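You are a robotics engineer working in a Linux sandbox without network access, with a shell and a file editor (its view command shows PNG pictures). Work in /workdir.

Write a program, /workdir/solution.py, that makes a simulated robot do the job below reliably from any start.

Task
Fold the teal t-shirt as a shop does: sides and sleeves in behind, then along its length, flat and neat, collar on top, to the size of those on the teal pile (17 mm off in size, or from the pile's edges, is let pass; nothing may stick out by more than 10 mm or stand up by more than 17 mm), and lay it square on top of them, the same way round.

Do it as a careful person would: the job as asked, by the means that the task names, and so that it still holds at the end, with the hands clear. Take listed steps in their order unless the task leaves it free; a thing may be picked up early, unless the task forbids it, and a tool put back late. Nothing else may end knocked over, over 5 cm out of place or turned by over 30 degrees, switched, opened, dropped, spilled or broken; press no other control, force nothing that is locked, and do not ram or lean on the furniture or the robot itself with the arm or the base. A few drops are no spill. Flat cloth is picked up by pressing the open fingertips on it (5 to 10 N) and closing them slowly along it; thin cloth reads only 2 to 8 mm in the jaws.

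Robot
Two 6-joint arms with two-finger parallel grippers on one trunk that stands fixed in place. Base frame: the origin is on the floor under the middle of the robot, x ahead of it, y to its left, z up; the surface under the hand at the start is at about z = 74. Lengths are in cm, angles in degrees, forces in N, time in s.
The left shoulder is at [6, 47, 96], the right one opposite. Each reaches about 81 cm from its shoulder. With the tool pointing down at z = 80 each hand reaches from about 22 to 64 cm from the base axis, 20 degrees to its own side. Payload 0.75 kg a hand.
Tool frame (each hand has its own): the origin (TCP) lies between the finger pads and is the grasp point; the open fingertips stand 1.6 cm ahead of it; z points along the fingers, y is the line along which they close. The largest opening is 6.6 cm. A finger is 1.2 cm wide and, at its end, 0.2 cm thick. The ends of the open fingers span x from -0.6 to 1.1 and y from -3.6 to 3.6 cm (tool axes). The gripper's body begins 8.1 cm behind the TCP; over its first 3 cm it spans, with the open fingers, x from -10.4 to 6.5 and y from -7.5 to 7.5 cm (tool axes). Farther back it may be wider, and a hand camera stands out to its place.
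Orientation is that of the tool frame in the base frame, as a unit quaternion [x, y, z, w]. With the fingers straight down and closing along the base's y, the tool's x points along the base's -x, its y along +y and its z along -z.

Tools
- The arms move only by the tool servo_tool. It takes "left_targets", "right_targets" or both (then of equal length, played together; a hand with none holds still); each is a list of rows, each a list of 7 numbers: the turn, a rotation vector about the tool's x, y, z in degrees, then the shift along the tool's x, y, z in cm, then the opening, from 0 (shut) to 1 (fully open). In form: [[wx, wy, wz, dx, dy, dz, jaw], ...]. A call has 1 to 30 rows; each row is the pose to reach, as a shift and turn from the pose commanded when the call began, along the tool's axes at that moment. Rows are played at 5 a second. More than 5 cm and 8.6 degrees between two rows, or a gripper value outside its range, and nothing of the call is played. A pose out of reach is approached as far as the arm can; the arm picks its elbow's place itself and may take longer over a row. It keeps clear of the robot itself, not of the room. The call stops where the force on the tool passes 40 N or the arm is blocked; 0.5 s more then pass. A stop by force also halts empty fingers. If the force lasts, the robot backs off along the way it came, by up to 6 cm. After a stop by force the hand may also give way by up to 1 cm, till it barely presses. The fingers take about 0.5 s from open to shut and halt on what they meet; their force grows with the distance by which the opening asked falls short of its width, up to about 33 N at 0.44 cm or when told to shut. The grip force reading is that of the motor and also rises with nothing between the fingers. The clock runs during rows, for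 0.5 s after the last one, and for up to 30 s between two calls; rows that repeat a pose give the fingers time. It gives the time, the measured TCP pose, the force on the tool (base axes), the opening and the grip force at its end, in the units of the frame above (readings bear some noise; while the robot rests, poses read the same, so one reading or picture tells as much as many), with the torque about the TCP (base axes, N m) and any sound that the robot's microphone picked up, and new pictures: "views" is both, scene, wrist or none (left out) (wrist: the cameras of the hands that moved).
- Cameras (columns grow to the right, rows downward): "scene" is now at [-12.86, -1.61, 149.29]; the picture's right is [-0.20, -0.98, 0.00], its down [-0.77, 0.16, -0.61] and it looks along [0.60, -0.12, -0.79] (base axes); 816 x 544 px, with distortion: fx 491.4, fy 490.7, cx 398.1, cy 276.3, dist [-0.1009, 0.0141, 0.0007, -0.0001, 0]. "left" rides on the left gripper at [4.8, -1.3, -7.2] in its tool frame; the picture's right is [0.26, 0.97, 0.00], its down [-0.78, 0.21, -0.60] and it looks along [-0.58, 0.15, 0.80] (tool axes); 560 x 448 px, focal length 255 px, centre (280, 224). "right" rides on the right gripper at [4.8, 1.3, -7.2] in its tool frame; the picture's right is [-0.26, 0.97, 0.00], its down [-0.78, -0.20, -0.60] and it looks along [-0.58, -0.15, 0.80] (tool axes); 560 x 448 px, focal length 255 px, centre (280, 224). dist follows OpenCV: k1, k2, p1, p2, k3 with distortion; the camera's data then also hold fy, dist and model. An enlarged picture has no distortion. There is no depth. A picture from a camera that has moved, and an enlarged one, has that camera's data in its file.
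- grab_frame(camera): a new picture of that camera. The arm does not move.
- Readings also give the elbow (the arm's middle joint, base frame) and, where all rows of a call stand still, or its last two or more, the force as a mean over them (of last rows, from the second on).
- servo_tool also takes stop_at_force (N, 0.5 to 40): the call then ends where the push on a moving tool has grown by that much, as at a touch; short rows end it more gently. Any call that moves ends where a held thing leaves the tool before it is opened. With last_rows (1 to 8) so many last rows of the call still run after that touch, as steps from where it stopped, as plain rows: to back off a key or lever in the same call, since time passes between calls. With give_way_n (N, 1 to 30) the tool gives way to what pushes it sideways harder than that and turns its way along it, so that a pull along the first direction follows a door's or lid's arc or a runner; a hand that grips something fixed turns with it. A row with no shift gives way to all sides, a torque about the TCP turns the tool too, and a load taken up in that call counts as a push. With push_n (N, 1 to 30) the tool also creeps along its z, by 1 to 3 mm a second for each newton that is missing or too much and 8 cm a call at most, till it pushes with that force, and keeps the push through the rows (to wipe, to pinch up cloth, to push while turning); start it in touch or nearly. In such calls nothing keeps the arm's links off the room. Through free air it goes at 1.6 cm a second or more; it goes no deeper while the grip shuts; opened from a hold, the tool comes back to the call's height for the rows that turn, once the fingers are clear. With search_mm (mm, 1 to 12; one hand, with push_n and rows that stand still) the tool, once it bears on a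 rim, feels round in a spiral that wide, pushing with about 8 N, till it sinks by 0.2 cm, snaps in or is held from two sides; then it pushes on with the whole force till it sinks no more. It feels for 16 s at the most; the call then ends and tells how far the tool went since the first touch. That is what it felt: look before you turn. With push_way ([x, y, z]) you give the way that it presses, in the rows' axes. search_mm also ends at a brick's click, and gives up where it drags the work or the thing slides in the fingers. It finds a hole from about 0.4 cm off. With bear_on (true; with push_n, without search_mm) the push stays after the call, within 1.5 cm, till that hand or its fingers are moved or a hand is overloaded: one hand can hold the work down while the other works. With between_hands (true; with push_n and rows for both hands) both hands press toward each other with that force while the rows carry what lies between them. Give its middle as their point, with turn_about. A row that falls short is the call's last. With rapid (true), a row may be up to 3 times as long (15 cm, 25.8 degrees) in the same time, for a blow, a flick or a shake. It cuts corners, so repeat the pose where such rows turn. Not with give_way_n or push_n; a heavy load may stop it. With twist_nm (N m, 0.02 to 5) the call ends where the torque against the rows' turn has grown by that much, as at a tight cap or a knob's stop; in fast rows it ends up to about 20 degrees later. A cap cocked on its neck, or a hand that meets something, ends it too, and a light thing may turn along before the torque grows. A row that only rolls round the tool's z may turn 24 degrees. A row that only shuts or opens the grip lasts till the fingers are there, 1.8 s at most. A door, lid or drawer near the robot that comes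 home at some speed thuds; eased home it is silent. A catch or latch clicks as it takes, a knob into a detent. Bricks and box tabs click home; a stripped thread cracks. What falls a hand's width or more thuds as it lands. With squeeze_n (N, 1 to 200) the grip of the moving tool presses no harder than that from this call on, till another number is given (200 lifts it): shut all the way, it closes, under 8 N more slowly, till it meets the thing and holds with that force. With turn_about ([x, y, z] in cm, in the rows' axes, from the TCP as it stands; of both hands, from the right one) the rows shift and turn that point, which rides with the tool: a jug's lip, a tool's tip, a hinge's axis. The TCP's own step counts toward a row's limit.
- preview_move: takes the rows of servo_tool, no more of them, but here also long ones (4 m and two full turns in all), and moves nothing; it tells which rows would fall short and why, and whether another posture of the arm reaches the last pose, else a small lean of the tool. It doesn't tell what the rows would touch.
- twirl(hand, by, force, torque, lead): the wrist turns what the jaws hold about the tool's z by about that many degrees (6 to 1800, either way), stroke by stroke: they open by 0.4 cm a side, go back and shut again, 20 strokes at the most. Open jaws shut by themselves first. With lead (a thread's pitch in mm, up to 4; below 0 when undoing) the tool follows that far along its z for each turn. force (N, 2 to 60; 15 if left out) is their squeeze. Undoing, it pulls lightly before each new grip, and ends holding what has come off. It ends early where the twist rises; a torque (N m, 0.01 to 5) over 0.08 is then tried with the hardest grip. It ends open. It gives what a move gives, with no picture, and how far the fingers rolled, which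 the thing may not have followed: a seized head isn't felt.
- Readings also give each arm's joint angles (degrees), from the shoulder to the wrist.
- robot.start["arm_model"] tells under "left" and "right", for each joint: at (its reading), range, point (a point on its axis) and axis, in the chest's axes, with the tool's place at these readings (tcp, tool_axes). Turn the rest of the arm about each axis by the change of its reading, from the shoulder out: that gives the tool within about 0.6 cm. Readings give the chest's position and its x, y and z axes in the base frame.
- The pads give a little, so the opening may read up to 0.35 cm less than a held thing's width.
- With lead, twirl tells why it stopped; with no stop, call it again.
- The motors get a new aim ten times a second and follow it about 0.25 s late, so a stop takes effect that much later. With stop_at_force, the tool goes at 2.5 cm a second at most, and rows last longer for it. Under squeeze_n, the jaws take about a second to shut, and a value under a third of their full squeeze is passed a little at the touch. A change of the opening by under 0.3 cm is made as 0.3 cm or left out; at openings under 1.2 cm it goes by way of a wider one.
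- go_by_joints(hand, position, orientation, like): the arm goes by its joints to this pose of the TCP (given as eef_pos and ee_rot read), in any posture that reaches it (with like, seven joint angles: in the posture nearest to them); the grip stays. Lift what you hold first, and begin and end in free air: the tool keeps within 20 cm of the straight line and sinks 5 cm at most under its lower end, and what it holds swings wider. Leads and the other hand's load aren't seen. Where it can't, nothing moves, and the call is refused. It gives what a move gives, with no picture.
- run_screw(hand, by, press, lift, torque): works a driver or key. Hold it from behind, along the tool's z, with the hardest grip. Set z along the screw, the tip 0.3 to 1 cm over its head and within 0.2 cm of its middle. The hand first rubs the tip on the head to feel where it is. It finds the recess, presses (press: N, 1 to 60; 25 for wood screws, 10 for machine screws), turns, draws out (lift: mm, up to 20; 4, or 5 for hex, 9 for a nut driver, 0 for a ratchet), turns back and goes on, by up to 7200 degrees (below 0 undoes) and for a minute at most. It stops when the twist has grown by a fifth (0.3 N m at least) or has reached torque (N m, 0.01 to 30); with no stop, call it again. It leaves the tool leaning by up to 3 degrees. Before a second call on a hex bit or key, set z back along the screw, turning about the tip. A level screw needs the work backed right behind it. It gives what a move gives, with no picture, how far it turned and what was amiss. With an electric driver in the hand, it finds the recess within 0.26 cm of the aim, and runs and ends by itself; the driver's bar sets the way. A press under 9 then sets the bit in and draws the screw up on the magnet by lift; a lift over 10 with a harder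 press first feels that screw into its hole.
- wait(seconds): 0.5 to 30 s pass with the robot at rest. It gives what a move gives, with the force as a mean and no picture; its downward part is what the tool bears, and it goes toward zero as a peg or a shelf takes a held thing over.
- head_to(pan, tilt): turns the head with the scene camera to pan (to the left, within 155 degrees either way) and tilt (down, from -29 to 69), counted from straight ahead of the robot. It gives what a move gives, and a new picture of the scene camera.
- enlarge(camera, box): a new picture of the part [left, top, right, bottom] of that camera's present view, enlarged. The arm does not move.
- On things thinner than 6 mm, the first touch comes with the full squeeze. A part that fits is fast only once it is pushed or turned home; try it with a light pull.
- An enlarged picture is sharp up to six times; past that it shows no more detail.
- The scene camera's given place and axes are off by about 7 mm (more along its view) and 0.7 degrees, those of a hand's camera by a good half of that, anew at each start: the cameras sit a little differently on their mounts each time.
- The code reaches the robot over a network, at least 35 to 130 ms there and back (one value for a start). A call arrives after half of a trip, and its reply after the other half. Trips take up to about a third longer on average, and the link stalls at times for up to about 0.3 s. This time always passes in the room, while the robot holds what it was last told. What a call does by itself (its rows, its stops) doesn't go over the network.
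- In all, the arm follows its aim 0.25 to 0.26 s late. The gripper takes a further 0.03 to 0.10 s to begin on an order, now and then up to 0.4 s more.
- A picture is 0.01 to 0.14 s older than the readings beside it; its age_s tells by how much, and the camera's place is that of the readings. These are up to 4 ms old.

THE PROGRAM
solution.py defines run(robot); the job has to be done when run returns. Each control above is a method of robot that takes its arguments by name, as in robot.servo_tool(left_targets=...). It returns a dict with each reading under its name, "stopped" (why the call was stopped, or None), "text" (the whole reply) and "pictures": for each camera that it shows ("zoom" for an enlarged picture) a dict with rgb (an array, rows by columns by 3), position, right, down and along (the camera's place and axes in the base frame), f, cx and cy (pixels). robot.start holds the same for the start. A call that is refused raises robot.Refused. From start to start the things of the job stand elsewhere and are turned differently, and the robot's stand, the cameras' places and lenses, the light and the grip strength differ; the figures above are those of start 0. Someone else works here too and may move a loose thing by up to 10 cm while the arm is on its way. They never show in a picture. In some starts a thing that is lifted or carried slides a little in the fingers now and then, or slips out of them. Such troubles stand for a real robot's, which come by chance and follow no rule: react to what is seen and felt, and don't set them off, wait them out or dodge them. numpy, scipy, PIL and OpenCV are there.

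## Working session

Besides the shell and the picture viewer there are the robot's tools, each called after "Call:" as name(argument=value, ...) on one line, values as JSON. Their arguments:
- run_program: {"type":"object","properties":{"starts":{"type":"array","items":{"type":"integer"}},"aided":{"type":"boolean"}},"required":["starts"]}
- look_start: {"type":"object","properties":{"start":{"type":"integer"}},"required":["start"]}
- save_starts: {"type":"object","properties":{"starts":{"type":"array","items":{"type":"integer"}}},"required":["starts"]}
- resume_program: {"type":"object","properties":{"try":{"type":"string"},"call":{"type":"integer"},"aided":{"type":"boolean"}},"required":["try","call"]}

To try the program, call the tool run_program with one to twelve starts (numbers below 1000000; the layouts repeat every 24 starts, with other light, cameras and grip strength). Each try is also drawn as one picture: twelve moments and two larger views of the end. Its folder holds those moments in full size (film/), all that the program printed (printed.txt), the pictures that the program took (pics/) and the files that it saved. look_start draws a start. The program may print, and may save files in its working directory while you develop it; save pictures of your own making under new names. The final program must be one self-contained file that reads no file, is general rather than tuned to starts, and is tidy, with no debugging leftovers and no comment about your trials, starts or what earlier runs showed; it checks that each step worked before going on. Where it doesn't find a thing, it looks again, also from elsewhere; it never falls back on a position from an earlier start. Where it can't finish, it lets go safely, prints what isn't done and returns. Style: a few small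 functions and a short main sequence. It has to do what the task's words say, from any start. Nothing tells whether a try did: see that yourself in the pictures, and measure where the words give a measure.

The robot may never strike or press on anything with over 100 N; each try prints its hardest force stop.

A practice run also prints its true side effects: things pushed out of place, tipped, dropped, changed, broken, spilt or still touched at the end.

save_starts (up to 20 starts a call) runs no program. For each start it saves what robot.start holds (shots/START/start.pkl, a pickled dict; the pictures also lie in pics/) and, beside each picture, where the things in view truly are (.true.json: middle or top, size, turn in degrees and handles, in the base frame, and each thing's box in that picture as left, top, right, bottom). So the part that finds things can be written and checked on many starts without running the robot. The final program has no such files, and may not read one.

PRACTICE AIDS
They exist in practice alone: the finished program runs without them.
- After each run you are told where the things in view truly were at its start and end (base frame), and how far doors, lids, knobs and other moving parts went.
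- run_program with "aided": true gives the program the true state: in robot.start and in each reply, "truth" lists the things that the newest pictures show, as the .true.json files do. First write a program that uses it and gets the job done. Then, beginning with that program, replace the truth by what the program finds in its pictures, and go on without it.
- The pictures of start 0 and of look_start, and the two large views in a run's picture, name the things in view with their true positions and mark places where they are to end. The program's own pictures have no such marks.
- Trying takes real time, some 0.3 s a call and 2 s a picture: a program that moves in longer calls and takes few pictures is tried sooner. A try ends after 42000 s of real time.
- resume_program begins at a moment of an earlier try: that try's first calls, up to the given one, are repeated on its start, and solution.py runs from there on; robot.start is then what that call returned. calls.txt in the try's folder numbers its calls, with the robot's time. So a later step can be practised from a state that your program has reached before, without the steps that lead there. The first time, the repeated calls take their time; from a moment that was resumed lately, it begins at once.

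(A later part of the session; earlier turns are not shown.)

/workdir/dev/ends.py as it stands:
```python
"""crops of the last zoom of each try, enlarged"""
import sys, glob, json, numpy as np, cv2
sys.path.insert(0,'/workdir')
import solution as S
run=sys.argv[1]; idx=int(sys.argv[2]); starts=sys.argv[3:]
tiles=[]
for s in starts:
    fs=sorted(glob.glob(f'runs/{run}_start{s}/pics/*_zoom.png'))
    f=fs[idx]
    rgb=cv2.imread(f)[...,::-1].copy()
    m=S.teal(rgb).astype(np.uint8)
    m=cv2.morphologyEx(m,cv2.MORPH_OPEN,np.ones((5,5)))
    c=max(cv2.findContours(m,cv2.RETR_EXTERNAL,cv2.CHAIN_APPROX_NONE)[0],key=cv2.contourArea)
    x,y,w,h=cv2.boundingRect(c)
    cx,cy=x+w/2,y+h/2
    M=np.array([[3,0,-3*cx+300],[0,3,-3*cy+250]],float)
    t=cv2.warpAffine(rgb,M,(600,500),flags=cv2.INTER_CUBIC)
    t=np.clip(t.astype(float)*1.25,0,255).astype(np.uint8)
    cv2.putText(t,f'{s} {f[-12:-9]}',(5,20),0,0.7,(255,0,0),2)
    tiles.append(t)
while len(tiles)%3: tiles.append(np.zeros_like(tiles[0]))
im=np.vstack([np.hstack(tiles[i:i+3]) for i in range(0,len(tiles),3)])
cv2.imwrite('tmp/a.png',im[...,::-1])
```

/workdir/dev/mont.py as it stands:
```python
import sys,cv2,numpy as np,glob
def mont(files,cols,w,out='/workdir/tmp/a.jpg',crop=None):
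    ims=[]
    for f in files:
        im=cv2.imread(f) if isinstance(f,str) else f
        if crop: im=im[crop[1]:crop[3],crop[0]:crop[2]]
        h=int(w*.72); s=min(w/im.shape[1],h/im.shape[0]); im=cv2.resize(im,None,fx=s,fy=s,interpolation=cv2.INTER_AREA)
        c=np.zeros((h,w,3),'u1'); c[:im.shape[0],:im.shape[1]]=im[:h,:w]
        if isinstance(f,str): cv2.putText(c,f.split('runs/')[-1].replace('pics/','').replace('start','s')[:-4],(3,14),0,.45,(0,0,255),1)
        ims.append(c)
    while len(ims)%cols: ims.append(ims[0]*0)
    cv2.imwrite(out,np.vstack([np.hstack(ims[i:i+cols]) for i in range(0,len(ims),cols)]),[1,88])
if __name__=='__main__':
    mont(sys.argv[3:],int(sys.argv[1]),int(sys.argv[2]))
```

View /workdir/runs/046_start140/film.png

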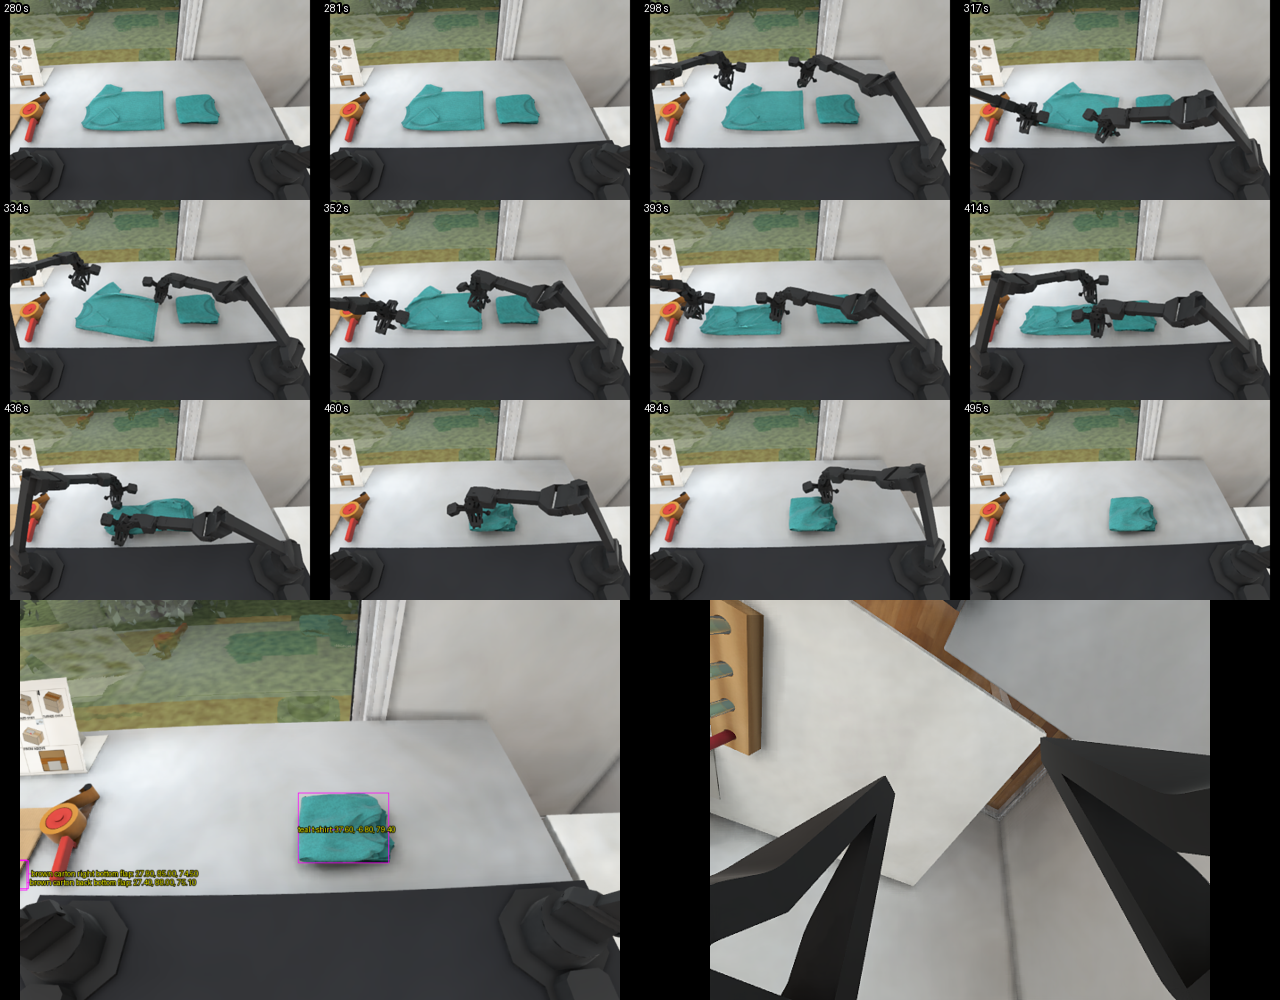

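```bash
cd /workdir; for d in runs/03[45]_start*; do if grep -q "z_drawn" $d/log.txt; then echo $d; grep -E "z_drawn TRUE" $d/log.txt | tail -1 | cut -c1-220;  grep -E "held at|depth" $d/log.txt | tail -2; grep -E "z_laid TRUE" $d/log.txt | sed -n 2p | cut -c1-220; fi; done; python3 dev/mont.py 3 640 runs/046_start140/{06_z_strip,11_z_drawn,12_z_laid,14_z_laid}.png runs/035_start111/*z_laid.png 2>&1 | tail -1; grep -A22 "held at" runs/046_start140/log.txt | tail -24 | cut -c1-260
```

```text
runs/034_start100
[4743|236] 18_z_drawn TRUE 80.4 [[8.8, 6.1], [-7.6, 8.1], [-8.9, -33.5], [6.0, -33.3]] [ -2.52 -34.11] [[-3.1, 7.7], [3.5, 6.2], [-4.6, -21.1], [5.1, -23.4]]
[4743|236] depth {'left': np.float64(7.25), 'right': np.float64(6.25)}
[4877|245] held at {'left': array([ 5.51, -6.94]), 'right': array([-5.92, -6.66])}
[5535|274] 22_z_laid TRUE 81.7 [[9.5, -11.3], [7.7, 10.3], [-6.7, 11.4], [-10.2, -9.4]] [-1.22 11.49] [[-3.5, 8.1], [3.8, 6.2], [-1.0, -3.4], [-3.6, -5.9]]
runs/034_start102
[4792|264] 18_z_drawn TRUE 80.8 [[7.9, -34.4], [8.3, 6.2], [-9.7, 6.3], [-8.3, -33.1]] [  0.08 -34.61] [[-6.5, 6.3], [5.2, 5.6], [-3.7, -23.3], [3.4, -23.1]]
[4792|264] depth {'left': np.float64(6.75), 'right': np.float64(6.25)}
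[4987|274] held at {'left': array([ 5.97, -6.29]), 'right': array([-6.39, -6.63])}
[5693|303] 22_z_laid TRUE 81.9 [[10.4, -11.1], [7.1, 10.5], [-10.0, 8.1], [-8.0, -11.4]] [-1.71 10.77] [[-6.9, 5.9], [5.3, 5.6], [0.5, -3.9], [-5.0, -3.7]]
runs/034_start103
[4778|245] 18_z_drawn TRUE 80.2 [[6.4, -33.0], [8.0, 7.1], [-9.9, 8.1], [-7.9, -34.4]] [ -2.47 -33.43] [[-5.1, 8.8], [2.2, 6.4], [-5.7, -21.8], [4.4, -23.2]]
[4778|245] depth {'left': np.float64(7.0), 'right': np.float64(6.25)}
[4941|255] held at {'left': array([ 5.96, -6.8 ]), 'right': array([-6.39, -6.68])}
[5582|283] 22_z_laid TRUE 82.1 [[9.3, -10.8], [8.6, 9.5], [-9.0, 10.4], [-8.7, -10.0]] [-1.17 11.07] [[-5.1, 8.6], [2.0, 6.5], [2.6, -4.2], [-3.5, -5.3]]
runs/034_start104
[4991|243] 18_z_drawn TRUE 80.8 [[6.7, -34.6], [8.9, 5.9], [-9.1, 7.0], [-6.0, -36.1]] [ -1.06 -34.99] [[-4.6, 6.2], [3.5, 6.3], [-5.4, -24.2], [5.2, -24.6]]
[4991|243] depth {'left': np.float64(7.0), 'right': np.float64(6.25)}
[5160|253] held at {'left': array([ 5.72, -6.6 ]), 'right': array([-5.79, -6.27])}
[5816|280] 22_z_laid TRUE 81.8 [[7.6, 7.5], [-9.2, 10.1], [-10.8, -10.2], [8.2, -12.0]] [-0.96 10.41] [[-5.2, 6.7], [4.0, 5.8], [-2.9, 1.1], [-6.0, -4.7]]
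runs/034_start105
[4857|254] 18_z_drawn TRUE 80.4 [[7.0, -33.5], [8.8, 7.1], [-8.9, 7.6], [-8.2, -33.7]] [ -1.61 -34.15] [[-3.6, 7.4], [4.3, 6.6], [-4.7, -21.7], [5.0, -22.8]]
[4857|254] depth {'left': np.float64(6.75), 'right': np.float64(6.25)}
[5041|264] held at {'left': array([ 5.83, -6.15]), 'right': array([-6.25, -6.74])}
[5677|292] 22_z_laid TRUE 81.8 [[10.4, 8.1], [-8.2, 10.6], [-8.8, -10.5], [9.7, -11.2]] [-0.81 11.55] [[-3.7, 7.3], [4.9, 6.9], [3.7, -3.8], [-3.3, -4.4]]
runs/034_start107
[4986|271] 18_z_drawn TRUE 80.3 [[7.4, -33.0], [7.7, 7.3], [-9.3, 7.7], [-7.6, -35.1]] [ -2.38 -34.13] [[-2.9, 7.7], [2.1, 6.6], [-4.6, -22.5], [5.1, -23.2]]
[4986|271] depth {'left': np.float64(6.5), 'right': np.float64(6.5)}
[5149|281] held at {'left': array([ 5.83, -6.21]), 'right': array([-6.04, -7.05])}
[5779|309] 22_z_laid TRUE 81.9 [[9.3, 8.6], [-9.0, 10.6], [-8.9, -10.3], [9.6, -10.7]] [-1.01 11.32] [[-2.5, 7.6], [1.7, 6.7], [1.8, -3.1], [-2.8, -4.9]]
runs/034_start97
[8346|456] 28_z_drawn TRUE 80.6 [[8.0, -32.6], [7.5, 7.7], [-9.1, 8.2], [-7.9, -33.6]] [ -0.55 -34.35] [[-3.3, 7.0], [3.0, 7.4], [-3.7, -21.0], [5.9, -22.8]]
[8346|456] depth {'left': np.float64(6.5), 'right': np.float64(6.25)}
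[8414|465] held at {'left': array([ 5.79, -6.03]), 'right': array([-6.49, -6.66])}
[8804|494] 32_z_laid TRUE 81.8 [[8.8, -10.0], [8.5, 9.6], [-8.3, 11.5], [-8.4, -10.7]] [-0.95 11.65] [[-4.5, 7.3], [3.0, 7.6], [2.3, -3.6], [-2.9, -4.9]]
runs/034_start98
[6655|327] 22_z_drawn TRUE 80.4 [[9.0, -33.7], [9.1, 5.8], [-10.0, 7.3], [-8.1, -33.4]] [  0.44 -34.41] [[-7.6, 7.1], [2.4, 6.4], [-2.9, -21.5], [2.9, -24.4]]
[6655|327] depth {'left': np.float64(7.25), 'right': np.float64(6.25)}
[6794|338] held at {'left': array([ 6.02, -6.96]), 'right': array([-6.47, -6.79])}
[7218|365] 26_z_laid TRUE 82.6 [[9.4, 7.7], [-9.4, 8.9], [-10.6, -10.5], [9.2, -10.9]] [-0.06 10.09] [[-7.9, 7.9], [2.5, 6.6], [0.6, -4.8], [-4.4, -2.5]]
runs/035_start108
[11656|557] 36_z_drawn TRUE 80.4 [[8.0, -32.9], [8.2, 7.3], [-8.5, 7.0], [-7.9, -33.1]] [  0.65 -33.75] [[-2.3, 6.9], [3.3, 6.5], [-4.7, -22.4], [5.2, -25.1]]
[11656|557] depth {'left': np.float64(6.25), 'right': np.float64(6.25)}
[11767|567] held at {'left': array([ 5.44, -6.06]), 'right': array([-5.74, -6.64])}
[13094|635] 39_z_laid TRUE 82.0 [[8.9, 7.2], [-9.6, 9.1], [-8.9, -10.8], [8.4, -11.4]] [ 0.06 10.14] [[-2.5, 7.0], [4.3, 7.1], [-2.1, -3.9], [-4.1, -1.8]]
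runs/035_start109
[4732|243] 18_z_drawn TRUE 80.6 [[9.0, 6.7], [-7.6, 8.2], [-8.5, -33.4], [7.8, -32.7]] [ -1.93 -33.78] [[-1.8, 7.3], [3.9, 6.5], [-3.7, -21.5], [4.2, -22.2]]
[4732|243] depth {'left': np.float64(6.75), 'right': np.float64(6.25)}
[4901|252] held at {'left': array([ 5.82, -6.23]), 'right': array([-6.09, -6.62])}
[6555|310] 21_z_laid TRUE 81.7 [[9.7, 9.9], [-6.5, 12.5], [-8.2, -9.1], [10.6, -9.8]] [-0.05 12.34] [[-2.2, 7.6], [4.4, 7.3], [3.8, -3.9], [-1.2, -4.4]]
runs/035_start110
[4373|242] 18_z_drawn TRUE 80.1 [[8.3, -32.9], [8.1, 7.7], [-9.1, 8.2], [-8.9, -32.5]] [ -0.57 -34.  ] [[-4.4, 7.9], [2.5, 7.2], [-4.3, -21.2], [3.5, -23.8]]
[4373|242] depth {'left': np.float64(6.75), 'right': np.float64(6.25)}
[4560|251] held at {'left': array([ 5.89, -6.25]), 'right': array([-6.36, -6.66])}
[6108|309] 21_z_laid TRUE 81.6 [[9.8, -10.3], [9.2, 9.2], [-9.5, 10.0], [-9.8, -10.3]] [-0.02 11.91] [[-5.0, 7.7], [2.3, 7.2], [0.5, -3.6], [-4.6, -2.6]]
runs/035_start111
[4424|254] 18_z_drawn TRUE 80.5 [[7.0, -33.5], [8.6, 6.8], [-9.1, 7.7], [-6.4, -35.8]] [ -1.48 -34.58] [[-3.2, 7.5], [3.7, 6.1], [-3.1, -21.1], [5.2, -23.6]]
[4424|254] depth {'left': np.float64(6.25), 'right': np.float64(6.5)}
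[4611|263] held at {'left': array([ 5.49, -5.7 ]), 'right': array([-5.66, -6.81])}
[6430|326] 21_z_laid TRUE 81.4 [[9.9, -11.0], [7.6, 9.4], [-5.7, 12.7], [-9.3, -10.3]] [-0.99 11.22] [[-3.6, 7.2], [4.1, 6.9], [0.7, -4.6], [-3.2, -7.0]]
runs/035_start112
[5059|273] 18_z_drawn TRUE 80.7 [[7.2, -33.5], [7.4, 6.9], [-8.0, 6.2], [-7.8, -33.7]] [ -1.5  -34.19] [[-3.7, 7.4], [3.0, 5.8], [-5.5, -22.0], [2.9, -23.0]]
[5059|273] depth {'left': np.float64(6.25), 'right': np.float64(6.25)}
[5371|284] held at {'left': array([ 5.41, -5.75]), 'right': array([-6.04, -6.88])}
[7177|347] 21_z_laid TRUE 81.5 [[9.4, 9.2], [-6.8, 10.9], [-8.8, -9.6], [10.0, -10.9]] [ 0.6  12.11] [[-2.8, 7.1], [3.3, 5.9], [1.4, -3.1], [-4.3, -3.5]]
runs/035_start113
[5457|308] 22_z_drawn TRUE 80.3 [[9.0, -32.8], [9.3, 6.0], [-8.3, 6.7], [-6.5, -34.1]] [ -0.29 -34.59] [[-6.0, 6.3], [3.8, 6.7], [-2.9, -22.4], [3.6, -24.4]]
[5457|308] depth {'left': np.float64(6.75), 'right': np.float64(6.25)}
[5642|318] held at {'left': array([ 5.76, -6.37]), 'right': array([-6.25, -6.59])}
[7060|377] 25_z_laid TRUE 81.4 [[10.7, 8.3], [-8.8, 9.6], [-9.8, -10.1], [9.7, -11.2]] [ 0.21 11.51] [[-6.7, 6.3], [4.3, 6.5], [3.4, -4.9], [-6.4, -2.4]]
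runs/035_start115
[4272|247] 18_z_drawn TRUE 80.5 [[7.6, -32.8], [7.1, 7.8], [-9.5, 7.9], [-5.9, -35.2]] [ -0.88 -34.26] [[-4.2, 7.9], [2.3, 7.0], [-4.8, -21.7], [5.2, -22.9]]
[4272|247] depth {'left': np.float64(6.75), 'right': np.float64(6.25)}
[4434|256] held at {'left': array([ 5.73, -6.38]), 'right': array([-6.  , -6.65])}
[5948|315] 21_z_laid TRUE 81.4 [[8.6, -10.3], [7.7, 10.4], [-8.4, 10.4], [-9.2, -10.4]] [-1.08 11.94] [[-4.7, 7.9], [2.3, 7.1], [-0.3, -2.5], [-3.2, -4.1]]
  t=439.4 | l [43.9 19.9  3.2] e[-0.5  0.5 -1.3] lean1 F[ 1  0 -3] T[-0.04 -0.13  0.  ] o0.19 g33 | r [30.9 20.1  3.2] e[ 0.2 -0.6 -2. ] lean40 F[ 6 10 -2] T[ 0.12 -0.03 -0.02] o0.19 g33
[1816|439] held at {'left': array([ 6.  , -6.01]), 'right': array([-6.28, -6.84])}
  t=446.3 | l [ 46.4 -15.4   6.6] e[0.3 0.1 0.7] lean47 F[0 2 1] T[ 0.12  0.12 -0.05] o0.22 g33 | r [ 30.2 -15.4   6.6] e[0.1 0.2 0.8] lean41 F[1 2 2] T[-0.11 -0.03 -0.02] o0.19 g33
  t=447.2 | l [ 46.  -15.4   5.9] e[ 0.4 -0.   0.6] lean47 F[-1  2  2] T[ 0.09  0.11 -0.07] o0.22 g33 | r [ 30.  -15.6   5.8] e[0.2 0.2 0.8] lean41 F[0 3 1] T[-0.12  0.04 -0.01] o0.19 g33
  t=449.2 | l [ 48.6 -15.4  12.9] e[-0.2  0.3 -3. ] lean53 F[ 4 -6 -2] T[-0.08 -0.04  0.  ] o3.01 g0 | r [ 27.4 -15.7  12.8] e[ 0.1 -0.7 -1. ] lean41 F[-1 -2 -4] T[ 0.12 -0.02  0.1 ] o2.98 g0
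  t=452.2 | l [24. 64. 38.] e[-0.1 -0.4 -0.7] lean0 F[-2 -1 -3] T[ 0.01 -0.13  0.03] o6.59 g0 | r [ 24. -64.  38.] e[-0.3 -0.   0. ] lean0 F[-4  2 -5] T[-0.06 -0.03  0.01] o6.59 g0
[2107|452] 12_z_laid TRUE 83.3 [[9.3, -12.4], [10.1, 5.4], [-8.3, 8.1], [-8.9, -11.5]] [0.89 6.53] [[-6.8, 6.4], [6.0, 6.1], [-0.0, -7.5], [-6.2, -2.8]]
  t=455.5 | r [30.9 -0.4 13.4] e[ 0.7 -0.4  0.9] lean0 F[0 0 0] T[-0.1   0.03 -0.02] o2.69 g0
  t=456.8 | r [30.9 -0.4  7.2] e[ 0.7 -0.2  0.8] lean0 F[1 1 2] T[-0.07  0.09 -0.05] o2.69 g0
  t=457.8 | r [30.3 -0.3  3.9] e[ 0.7 -0.   1.2] lean0 F[1 1 6] T[-0.12  0.11  0.03] o2.69 g0
  t=458.6 | r [30.3 -0.3  3.5] e[0.7 0.  1.6] lean0 F[1 0 8] T[-0.18  0.11  0.  ] o2.69 g0
  t=459.6 | r [30.3 -0.3  9.5] e[-0.  -0.8 -1.9] lean0 F[ 0 -1 -2] T[ 0.1  -0.05  0.03] o2.69 g0
[2217|460] PAT (7, -9.3) 82.5
  t=461.2 | r [44.9 -0.1 13.4] e[ 0.2 -0.4  0.5] lean12 F[-5 -7 -1] T[-0.11  0.06  0.04] o2.69 g0
  t=462.4 | r [44.9 -0.1  7.2] e[ 0.5 -0.1  0.8] lean10 F[2 2 2] T[-0.08  0.05  0.03] o2.69 g0
  t=463.4 | r [44.5  0.   3.7] e[ 0.8 -0.1  1.7] lean10 F[ 3  2 12] T[-0.24  0.17  0.08] o2.66 g0
  t=464.4 | r [44.5  0.   9.7] e[-0.2 -0.9 -2.5] lean10 F[-1 -1 -3] T[ 0.05 -0.06  0.03] o2.69 g0
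[2293|464] PAT (-7, -9.3) 82.4
  t=465.8 | r [43.6 -5.9 13.4] e[-0.  -0.2 -1.1] lean0 F[7 6 1] T[-0.05  0.09 -0.04] o2.69 g0
  t=467.0 | r [43.6 -5.9  7.2] e[0.3 0.1 0.8] lean0 F[1 2 2] T[-0.05  0.09 -0.03] o2.69 g0
  t=468.0 | r [43.3 -6.   3.9] e[ 0.5 -0.   1.4] lean0 F[2 1 7] T[-0.14  0.16  0.03] o2.69 g1
  t=469.5 | r [43.3 -6.   9.9] e[-0.2 -0.8 -2.2] lean0 F[-1 -2 -4] T[ 0.09 -0.1   0.03] o2.66 g0
[2365|470] PAT (-5.5, -3.5) 82.2
  t=471.0 | r [32.1 -6.2 13.4] e[ 0.4 -0.3  0.3] lean0 F[3 4 0] T[-0.03  0.06  0.08] o2.66 g0
```

View /workdir/tmp/a.jpg

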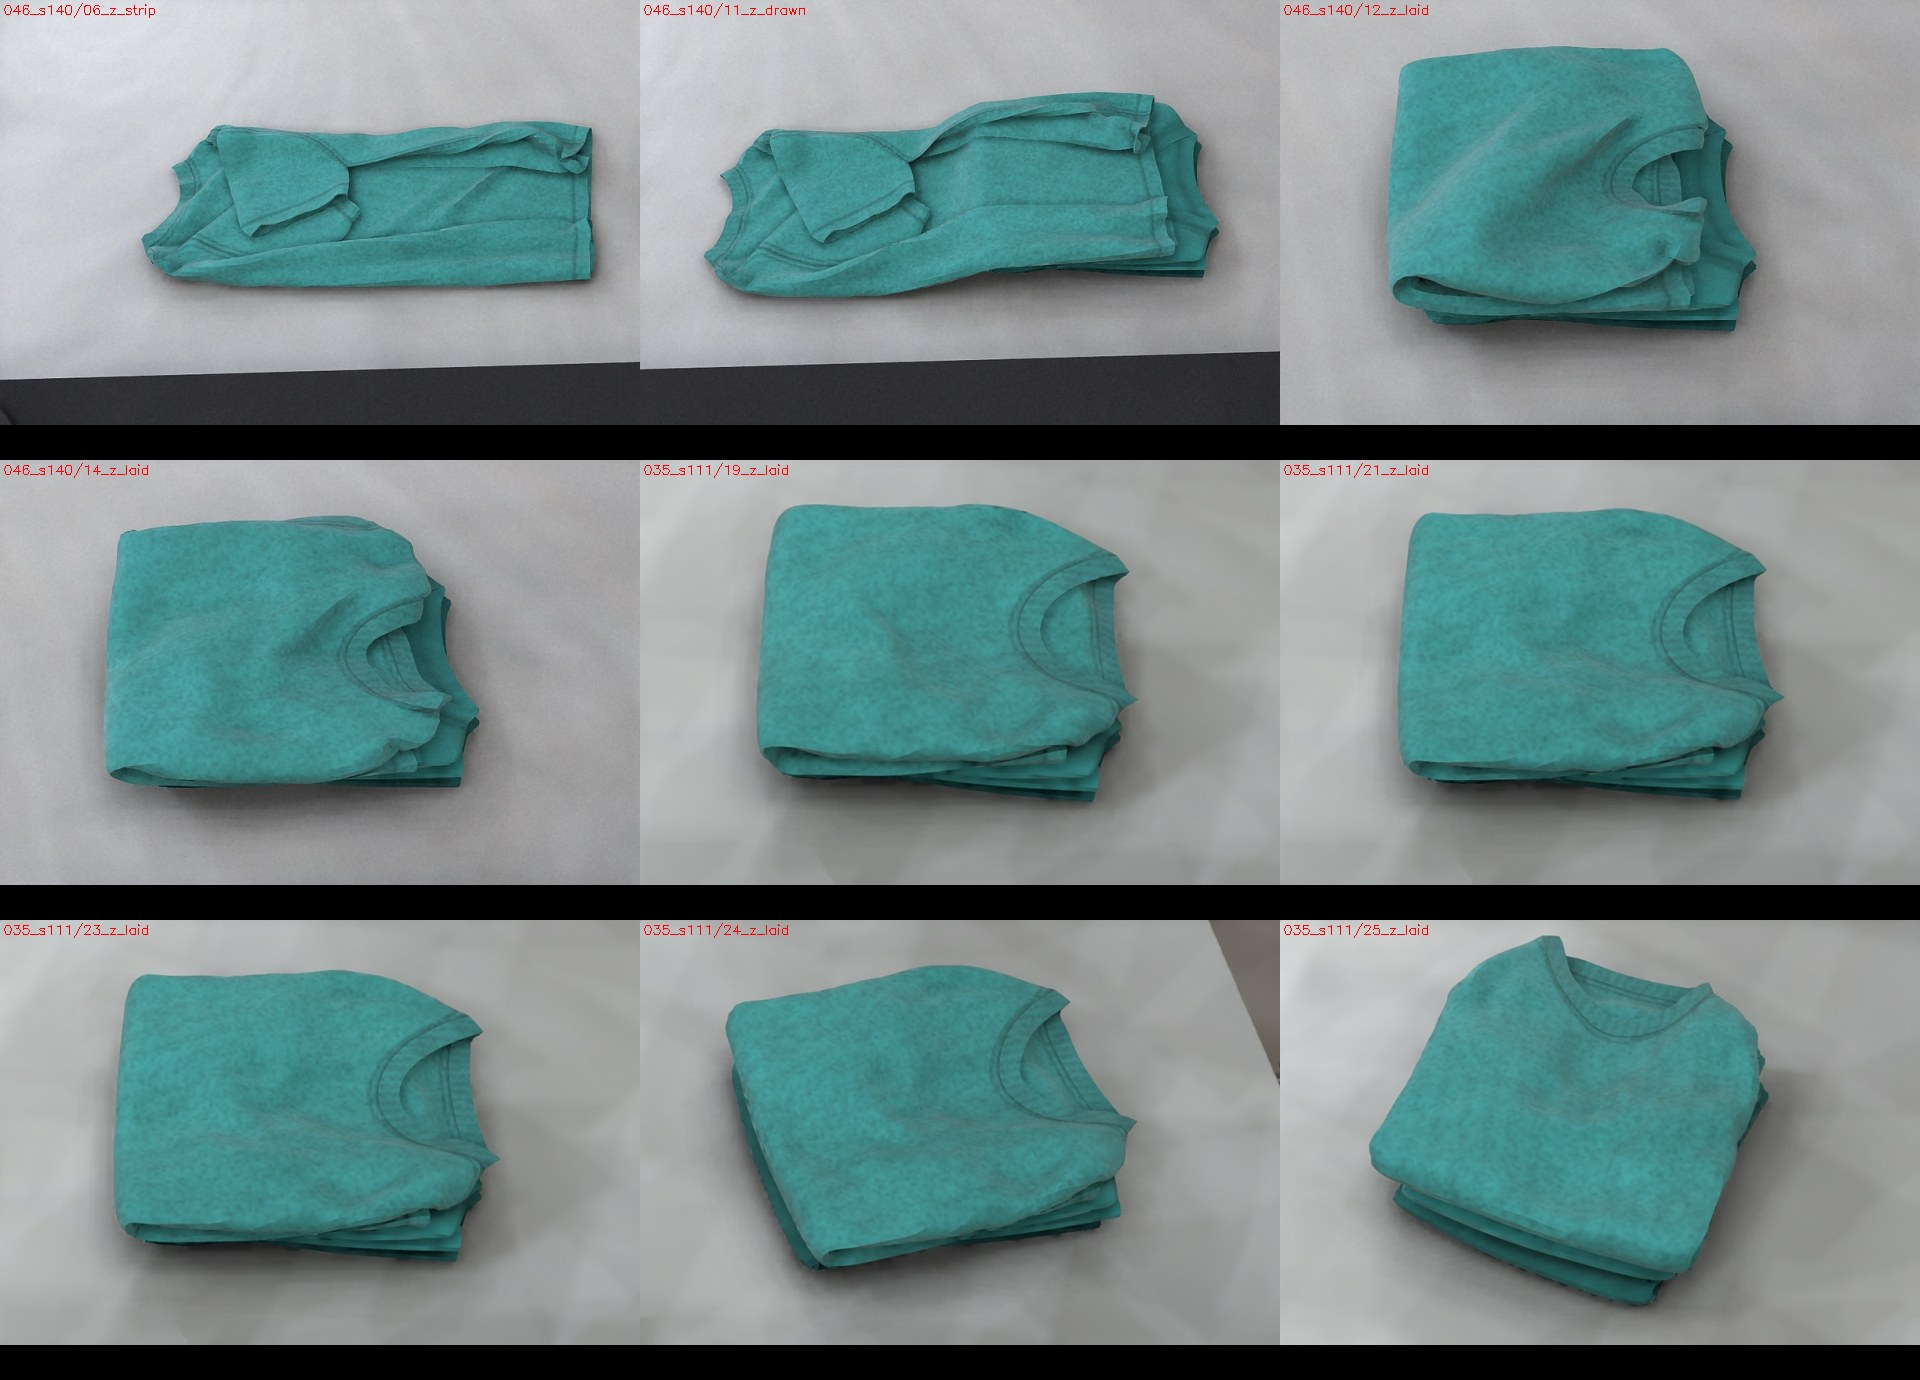

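```bash
cd /workdir; diff <(sed -n '/^def take_edges/,/^def pat_flat/p' dev/main_035.py) <(sed -n '/^def take_edges/,/^def pat_flat/p' dev/main_037.py); diff <(sed -n '/^def take_edges/,/^def pat_flat/p' dev/main_034.py) <(sed -n '/^def take_edges/,/^def pat_flat/p' dev/main_037.py); ls runs/037_start132 runs/037_start132/film; python3 dev/ends.py 037 -1 132 133 134 135 136 137 138 139 141 142 143; for s in 111 113 108; do grep -A5 "held at" runs/035_start$s/log.txt | tail -6 | cut -c1-240; done; grep -B9 "held at" runs/046_start140/log.txt | tail -10 | cut -c1-240
```

```text
44c44
<     need(share.mean() > 0.7 and norm(pile.local(yoke.origin) + [0, OVERHANG]) < 4.5, "the hem did not come onto the pile")
---
>     need(share.mean() > 0.7 and norm(pile.local(yoke.origin) + [0, OVERHANG]) < 4.5, "the hem is not on the pile")
44c44
<     need(share.mean() > 0.7 and norm(pile.local(yoke.origin) + [0, OVERHANG]) < 4.5, "the hem did not come onto the pile")
---
>     need(share.mean() > 0.7 and norm(pile.local(yoke.origin) + [0, OVERHANG]) < 4.5, "the hem is not on the pile")
70,135c70
< def pat_fold(scene):
<     """Presses the corners of the fold flat."""
<     arms, pile = scene.arms, scene.pile
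<     for u in (7, -7):
<         R, _ = pinch_pose("right", pile(u, -9.3), pile.heading - 90)
<         arms.press({"right": (at(pile(u, -9.3), PILE + 1.2), R, 0.4)}, 9)
<         arms.move({"right": [arms.shifted("right", 6 * UP)]})
<     arms.park("right")
< 
< 
< def check_result(scene):
<     """Makes sure that the shirt lies on the pile with nothing hanging out."""
<     outline = scene.look_at_both()
<     verdict(scene, outline)  # dev
< 
< 
< # -------------------------------------------------------------------- main
< 
< ATTEMPTS, PATIENCE = 16, 900
< 
< 
< def let_go(arms):
<     """Puts down on the table whatever the hands still hold, and clears them away."""
<     for hand, other, xy in (("right", "left", (38, 12)), ("left", "right", (42, 28))):
<         if arms.holds(hand) and not arms.holds(other) and arms.aim[hand][0][2] > TABLE + 10:
<             arms.move({hand: [(at(xy, 9), tool(bearing(hand, xy)), 0)]})
<         if norm(arms.place(hand) - PARK[hand][:2]) > 5:
<             arms.release(hand)
< 
< 
< def fold_shirt(scene):
<     """Tries from the start till the shirt lies folded on the pile; tells what kept it from that otherwise."""
<     for _ in range(ATTEMPTS):
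<         try:
<             spread(scene)
<             strip = line_up(scene, fold_sides(scene))
<             draw_hem_onto_pile(scene, strip)
<             fold_collar_over(scene, strip)
<             check_result(scene)  # dev
<             pat_fold(scene)
<             return check_result(scene)
<         except (Trouble, scene.arms.robot.Refused) as trouble:
<             log("TROUBLE", trouble)
<             let_go(scene.arms)
<             undone = f"The shirt is not folded onto the pile: {trouble}."
<         if scene.arms.reply["time"] > PATIENCE or overdue(scene):
<             break
<     return undone
< 
< 
< def run(robot):
<     arms = Arms(robot)
<     try:
<         arms.park(*SIDE)
<         scene = Scene(robot, arms)
<         undone = fold_shirt(scene)
<         print(undone or "The shirt lies folded on the pile.")
<         top_view(scene)  # dev
<         if scene.height > PILE:
<             push_pile_home(scene)
<         else:
<             slide_pile(scene, scene.home, 2.5, 17)
<         top_view(scene)  # dev
<     except (Trouble, robot.Refused) as trouble:
<         let_go(arms)
<         print(f"Not done: {trouble}.")
---
> def pat_flat(scene):
runs/037_start132:
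calls.txt
film
film.png
pics
printed.txt
solution.py

runs/037_start132/film:
00_0s.png
01_20s.png
02_38s.png
03_64s.png
04_86s.png
05_108s.png
06_140s.png
07_171s.png
08_216s.png
09_267s.png
10_313s.png
11_381s.png
[4611|263] held at {'left': array([ 5.49, -5.7 ]), 'right': array([-5.66, -6.81])}
  t=270.0 | l [ 46.  -15.7   6.6] e[0.2 0.4 0.2] lean47 F[-2  4  2] T[ 0.12  0.07 -0.07] o0.30 g33 | r [ 30.8 -14.7   6.6] e[0.3 0.4 0.7] lean41 F[0 0 2] T[-0.04 -0.02  0.02] o0.29 g33
  t=270.8 | l [ 45.8 -16.1   6.4] e[0.3 0.4 0. ] lean48 F[-4  8  2] T[ 0.14  0.07 -0.06] o0.30 g33 | r [ 30.5 -15.    5.9] e[0.4 0.3 0.9] lean41 F[1 2 2] T[-0.13  0.04 -0.06] o0.29 g33
  t=277.9 | l [ 48.4 -16.1  13.4] e[-0.3  0.3 -3.4] lean55 F[-1  0 -3] T[-0.09 -0.09  0.05] o3.00 g0 | r [ 27.9 -15.   12.9] e[ 0.1 -0.4 -0.9] lean41 F[ 0  0 -2] T[ 0.14 -0.02  0.09] o2.98 g0
  t=280.9 | l [24. 64. 38.] e[-0.1 -0.7 -0.2] lean0 F[-3 -2 -4] T[ 0.  -0.1  0. ] o6.59 g0 | r [ 24. -64.  38.] e[ 0.   0.1 -0.5] lean0 F[-2  2 -4] T[-0.06 -0.09 -0.03] o6.59 g0
[5424|281] 19_z_laid TRUE 81.8 [[6.9, 9.7], [-5.5, 12.8], [-9.7, -10.2], [9.6, -11.2]] [-0.89 11.23] [[-3.5, 7.1], [4.0, 6.5], [0.3, -4.9], [-3.5, -7.1]]
[5642|318] held at {'left': array([ 5.76, -6.37]), 'right': array([-6.25, -6.59])}
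  t=324.2 | l [ 46.4 -15.3   6.6] e[0.  0.1 0.2] lean47 F[-4  7  2] T[ 0.12  0.06 -0.03] o0.49 g5 | r [ 30.6 -15.2   6.6] e[0.  0.4 0.8] lean41 F[0 0 1] T[-0.11 -0.07  0.  ] o0.38 g4
  t=325.1 | l [ 46.4 -15.4   6.4] e[0.2 0.  0.2] lean47 F[-6  9  1] T[-0.03  0.01  0.  ] o0.49 g4 | r [ 30.6 -15.6   5.8] e[-0.   0.5  0.7] lean41 F[0 1 2] T[-0.11  0.03 -0.07] o0.38 g4
  t=327.1 | l [ 49.  -15.4  13.4] e[-0.4  0.1 -3.3] lean54 F[ 2 -3 -2] T[-0.05 -0.11  0.06] o3.00 g0 | r [ 28.  -15.6  12.8] e[ 0.  -0.3 -1. ] lean41 F[ 0  0 -3] T[ 0.13 -0.01  0.09] o2.96 g0
  t=330.0 | l [24. 64. 38.] e[-0.1 -0.2 -0.6] lean0 F[-2 -3 -4] T[ 0.01 -0.13  0.03] o6.61 g0 | r [ 24. -64.  38.] e[-0.3  0.2 -0.8] lean0 F[-2  2 -2] T[-0.09 -0.08 -0.02] o6.57 g0
[6078|330] 23_z_laid TRUE 82.0 [[10.0, 8.8], [-9.3, 9.5], [-9.9, -10.2], [10.2, -10.6]] [-0.09 11.31] [[-6.7, 6.2], [4.2, 6.5], [3.4, -5.2], [-6.6, -2.5]]
[11767|567] held at {'left': array([ 5.44, -6.06]), 'right': array([-5.74, -6.64])}
  t=574.1 | l [ 45.9 -15.8   6.6] e[0.1 0.2 0. ] lean48 F[-4  7  2] T[ 0.11  0.09 -0.1 ] o0.40 g25 | r [ 30.8 -14.8   6.6] e[0.2 0.4 0.9] lean41 F[1 2 1] T[-0.15 -0.05  0.02] o0.26 g25
  t=575.0 | l [ 45.9 -16.    6.6] e[0.2 0.  0.3] lean48 F[0 1 2] T[ 0.17  0.08 -0.08] o0.40 g25 | r [ 30.6 -15.3   5.7] e[0.2 0.3 0.8] lean41 F[0 2 2] T[-0.13  0.01 -0.02] o0.26 g25
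  t=581.7 | l [ 48.5 -16.   13.6] e[-0.2  0.2 -2.6] lean55 F[ 7 -9 -2] T[-0.09 -0.03  0.04] o3.00 g0 | r [ 28.  -15.2  12.7] e[ 0.1 -0.5 -1. ] lean41 F[ 0 -2 -3] T[ 0.13 -0.05  0.07] o2.94 g0
  t=584.6 | l [24. 64. 38.] e[ 0.1 -0.2 -0.6] lean0 F[-2 -1 -3] T[ 0.02 -0.12 -0.01] o6.60 g0 | r [ 24. -64.  38.] e[-0.3  0.4 -0.6] lean0 F[-2  3 -3] T[-0.08 -0.09 -0.01] o6.53 g0
[12230|585] 37_z_laid TRUE 83.3 [[8.7, 7.1], [-9.7, 9.3], [-9.2, -10.8], [9.4, -10.1]] [-0.24  9.84] [[-2.6, 7.0], [4.0, 6.8], [-2.2, -4.0], [-4.5, -2.2]]
[1662|429] look 10_fold_collar_over area 886 top_z 81.3
[1664|429] 11_z_drawn TRUE 81.3 [[7.5, -34.0], [9.5, 5.7], [-8.1, 6.8], [-8.3, -32.9]] [ -0.14 -34.36] [[-6.0, 6.2], [5.7, 6.3], [-5.1, -23.2], [3.6, -26.1]]
[1664|429] yoke [ -0.11 -35.93] -1.3302114672058138 1.0
[1664|429] depth {'left': np.float64(6.5), 'right': np.float64(6.25)}
  t=433.7 | l [46.3 19.9  8.5] e[0.  0.  1.1] lean1 F[ 0 -1  1] T[0.07 0.13 0.02] o4.80 g0 | r [28.6 20.5  9.2] e[ 0.1 -0.2  0. ] lean38 F[ -4 -10   0] T[-0.06 -0.01  0.01] o4.80 g0
  t=434.9 | l [46.3 19.9  2.3] e[ 0.3 -0.2  0.9] lean1 F[2 0 2] T[0.04 0.17 0.  ] o4.80 g0 | r [28.6 20.5  3. ] e[ 0.1 -0.1  0.5] lean38 F[-1 -4  1] T[-0.11  0.01  0.03] o4.80 g0
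  t=436.0 | l [46.  20.1 -0.8] e[ 0.6 -0.5  1.4] lean1 F[1 0 9] T[0.1  0.31 0.04] o4.80 g0 | r [28.4 20.5 -0.1] e[0.4 0.  1.1] lean38 F[ -4 -10   8] T[-0.16 -0.12  0.01] o4.80 g0
  t=437.9 | l [43.4 20.  -0.8] e[ 1.2 -0.4  1.3] lean1 F[ 7 -3 13] T[0.14 0.08 0.  ] o0.22 g33 | r [31.6 19.9 -0.2] e[-0.2  0.4  1.4] lean40 F[-4 -8  7] T[-0.1   0.    0.04] o0.32 g3
  t=439.4 | l [43.9 19.9  3.2] e[-0.5  0.5 -1.3] lean1 F[ 1  0 -3] T[-0.04 -0.13  0.  ] o0.19 g33 | r [30.9 20.1  3.2] e[ 0.2 -0.6 -2. ] lean40 F[ 6 10 -2] T[ 0.12 -0.03 -0.02] o0.19 g33
[1816|439] held at {'left': array([ 6.  , -6.01]), 'right': array([-6.28, -6.84])}
```

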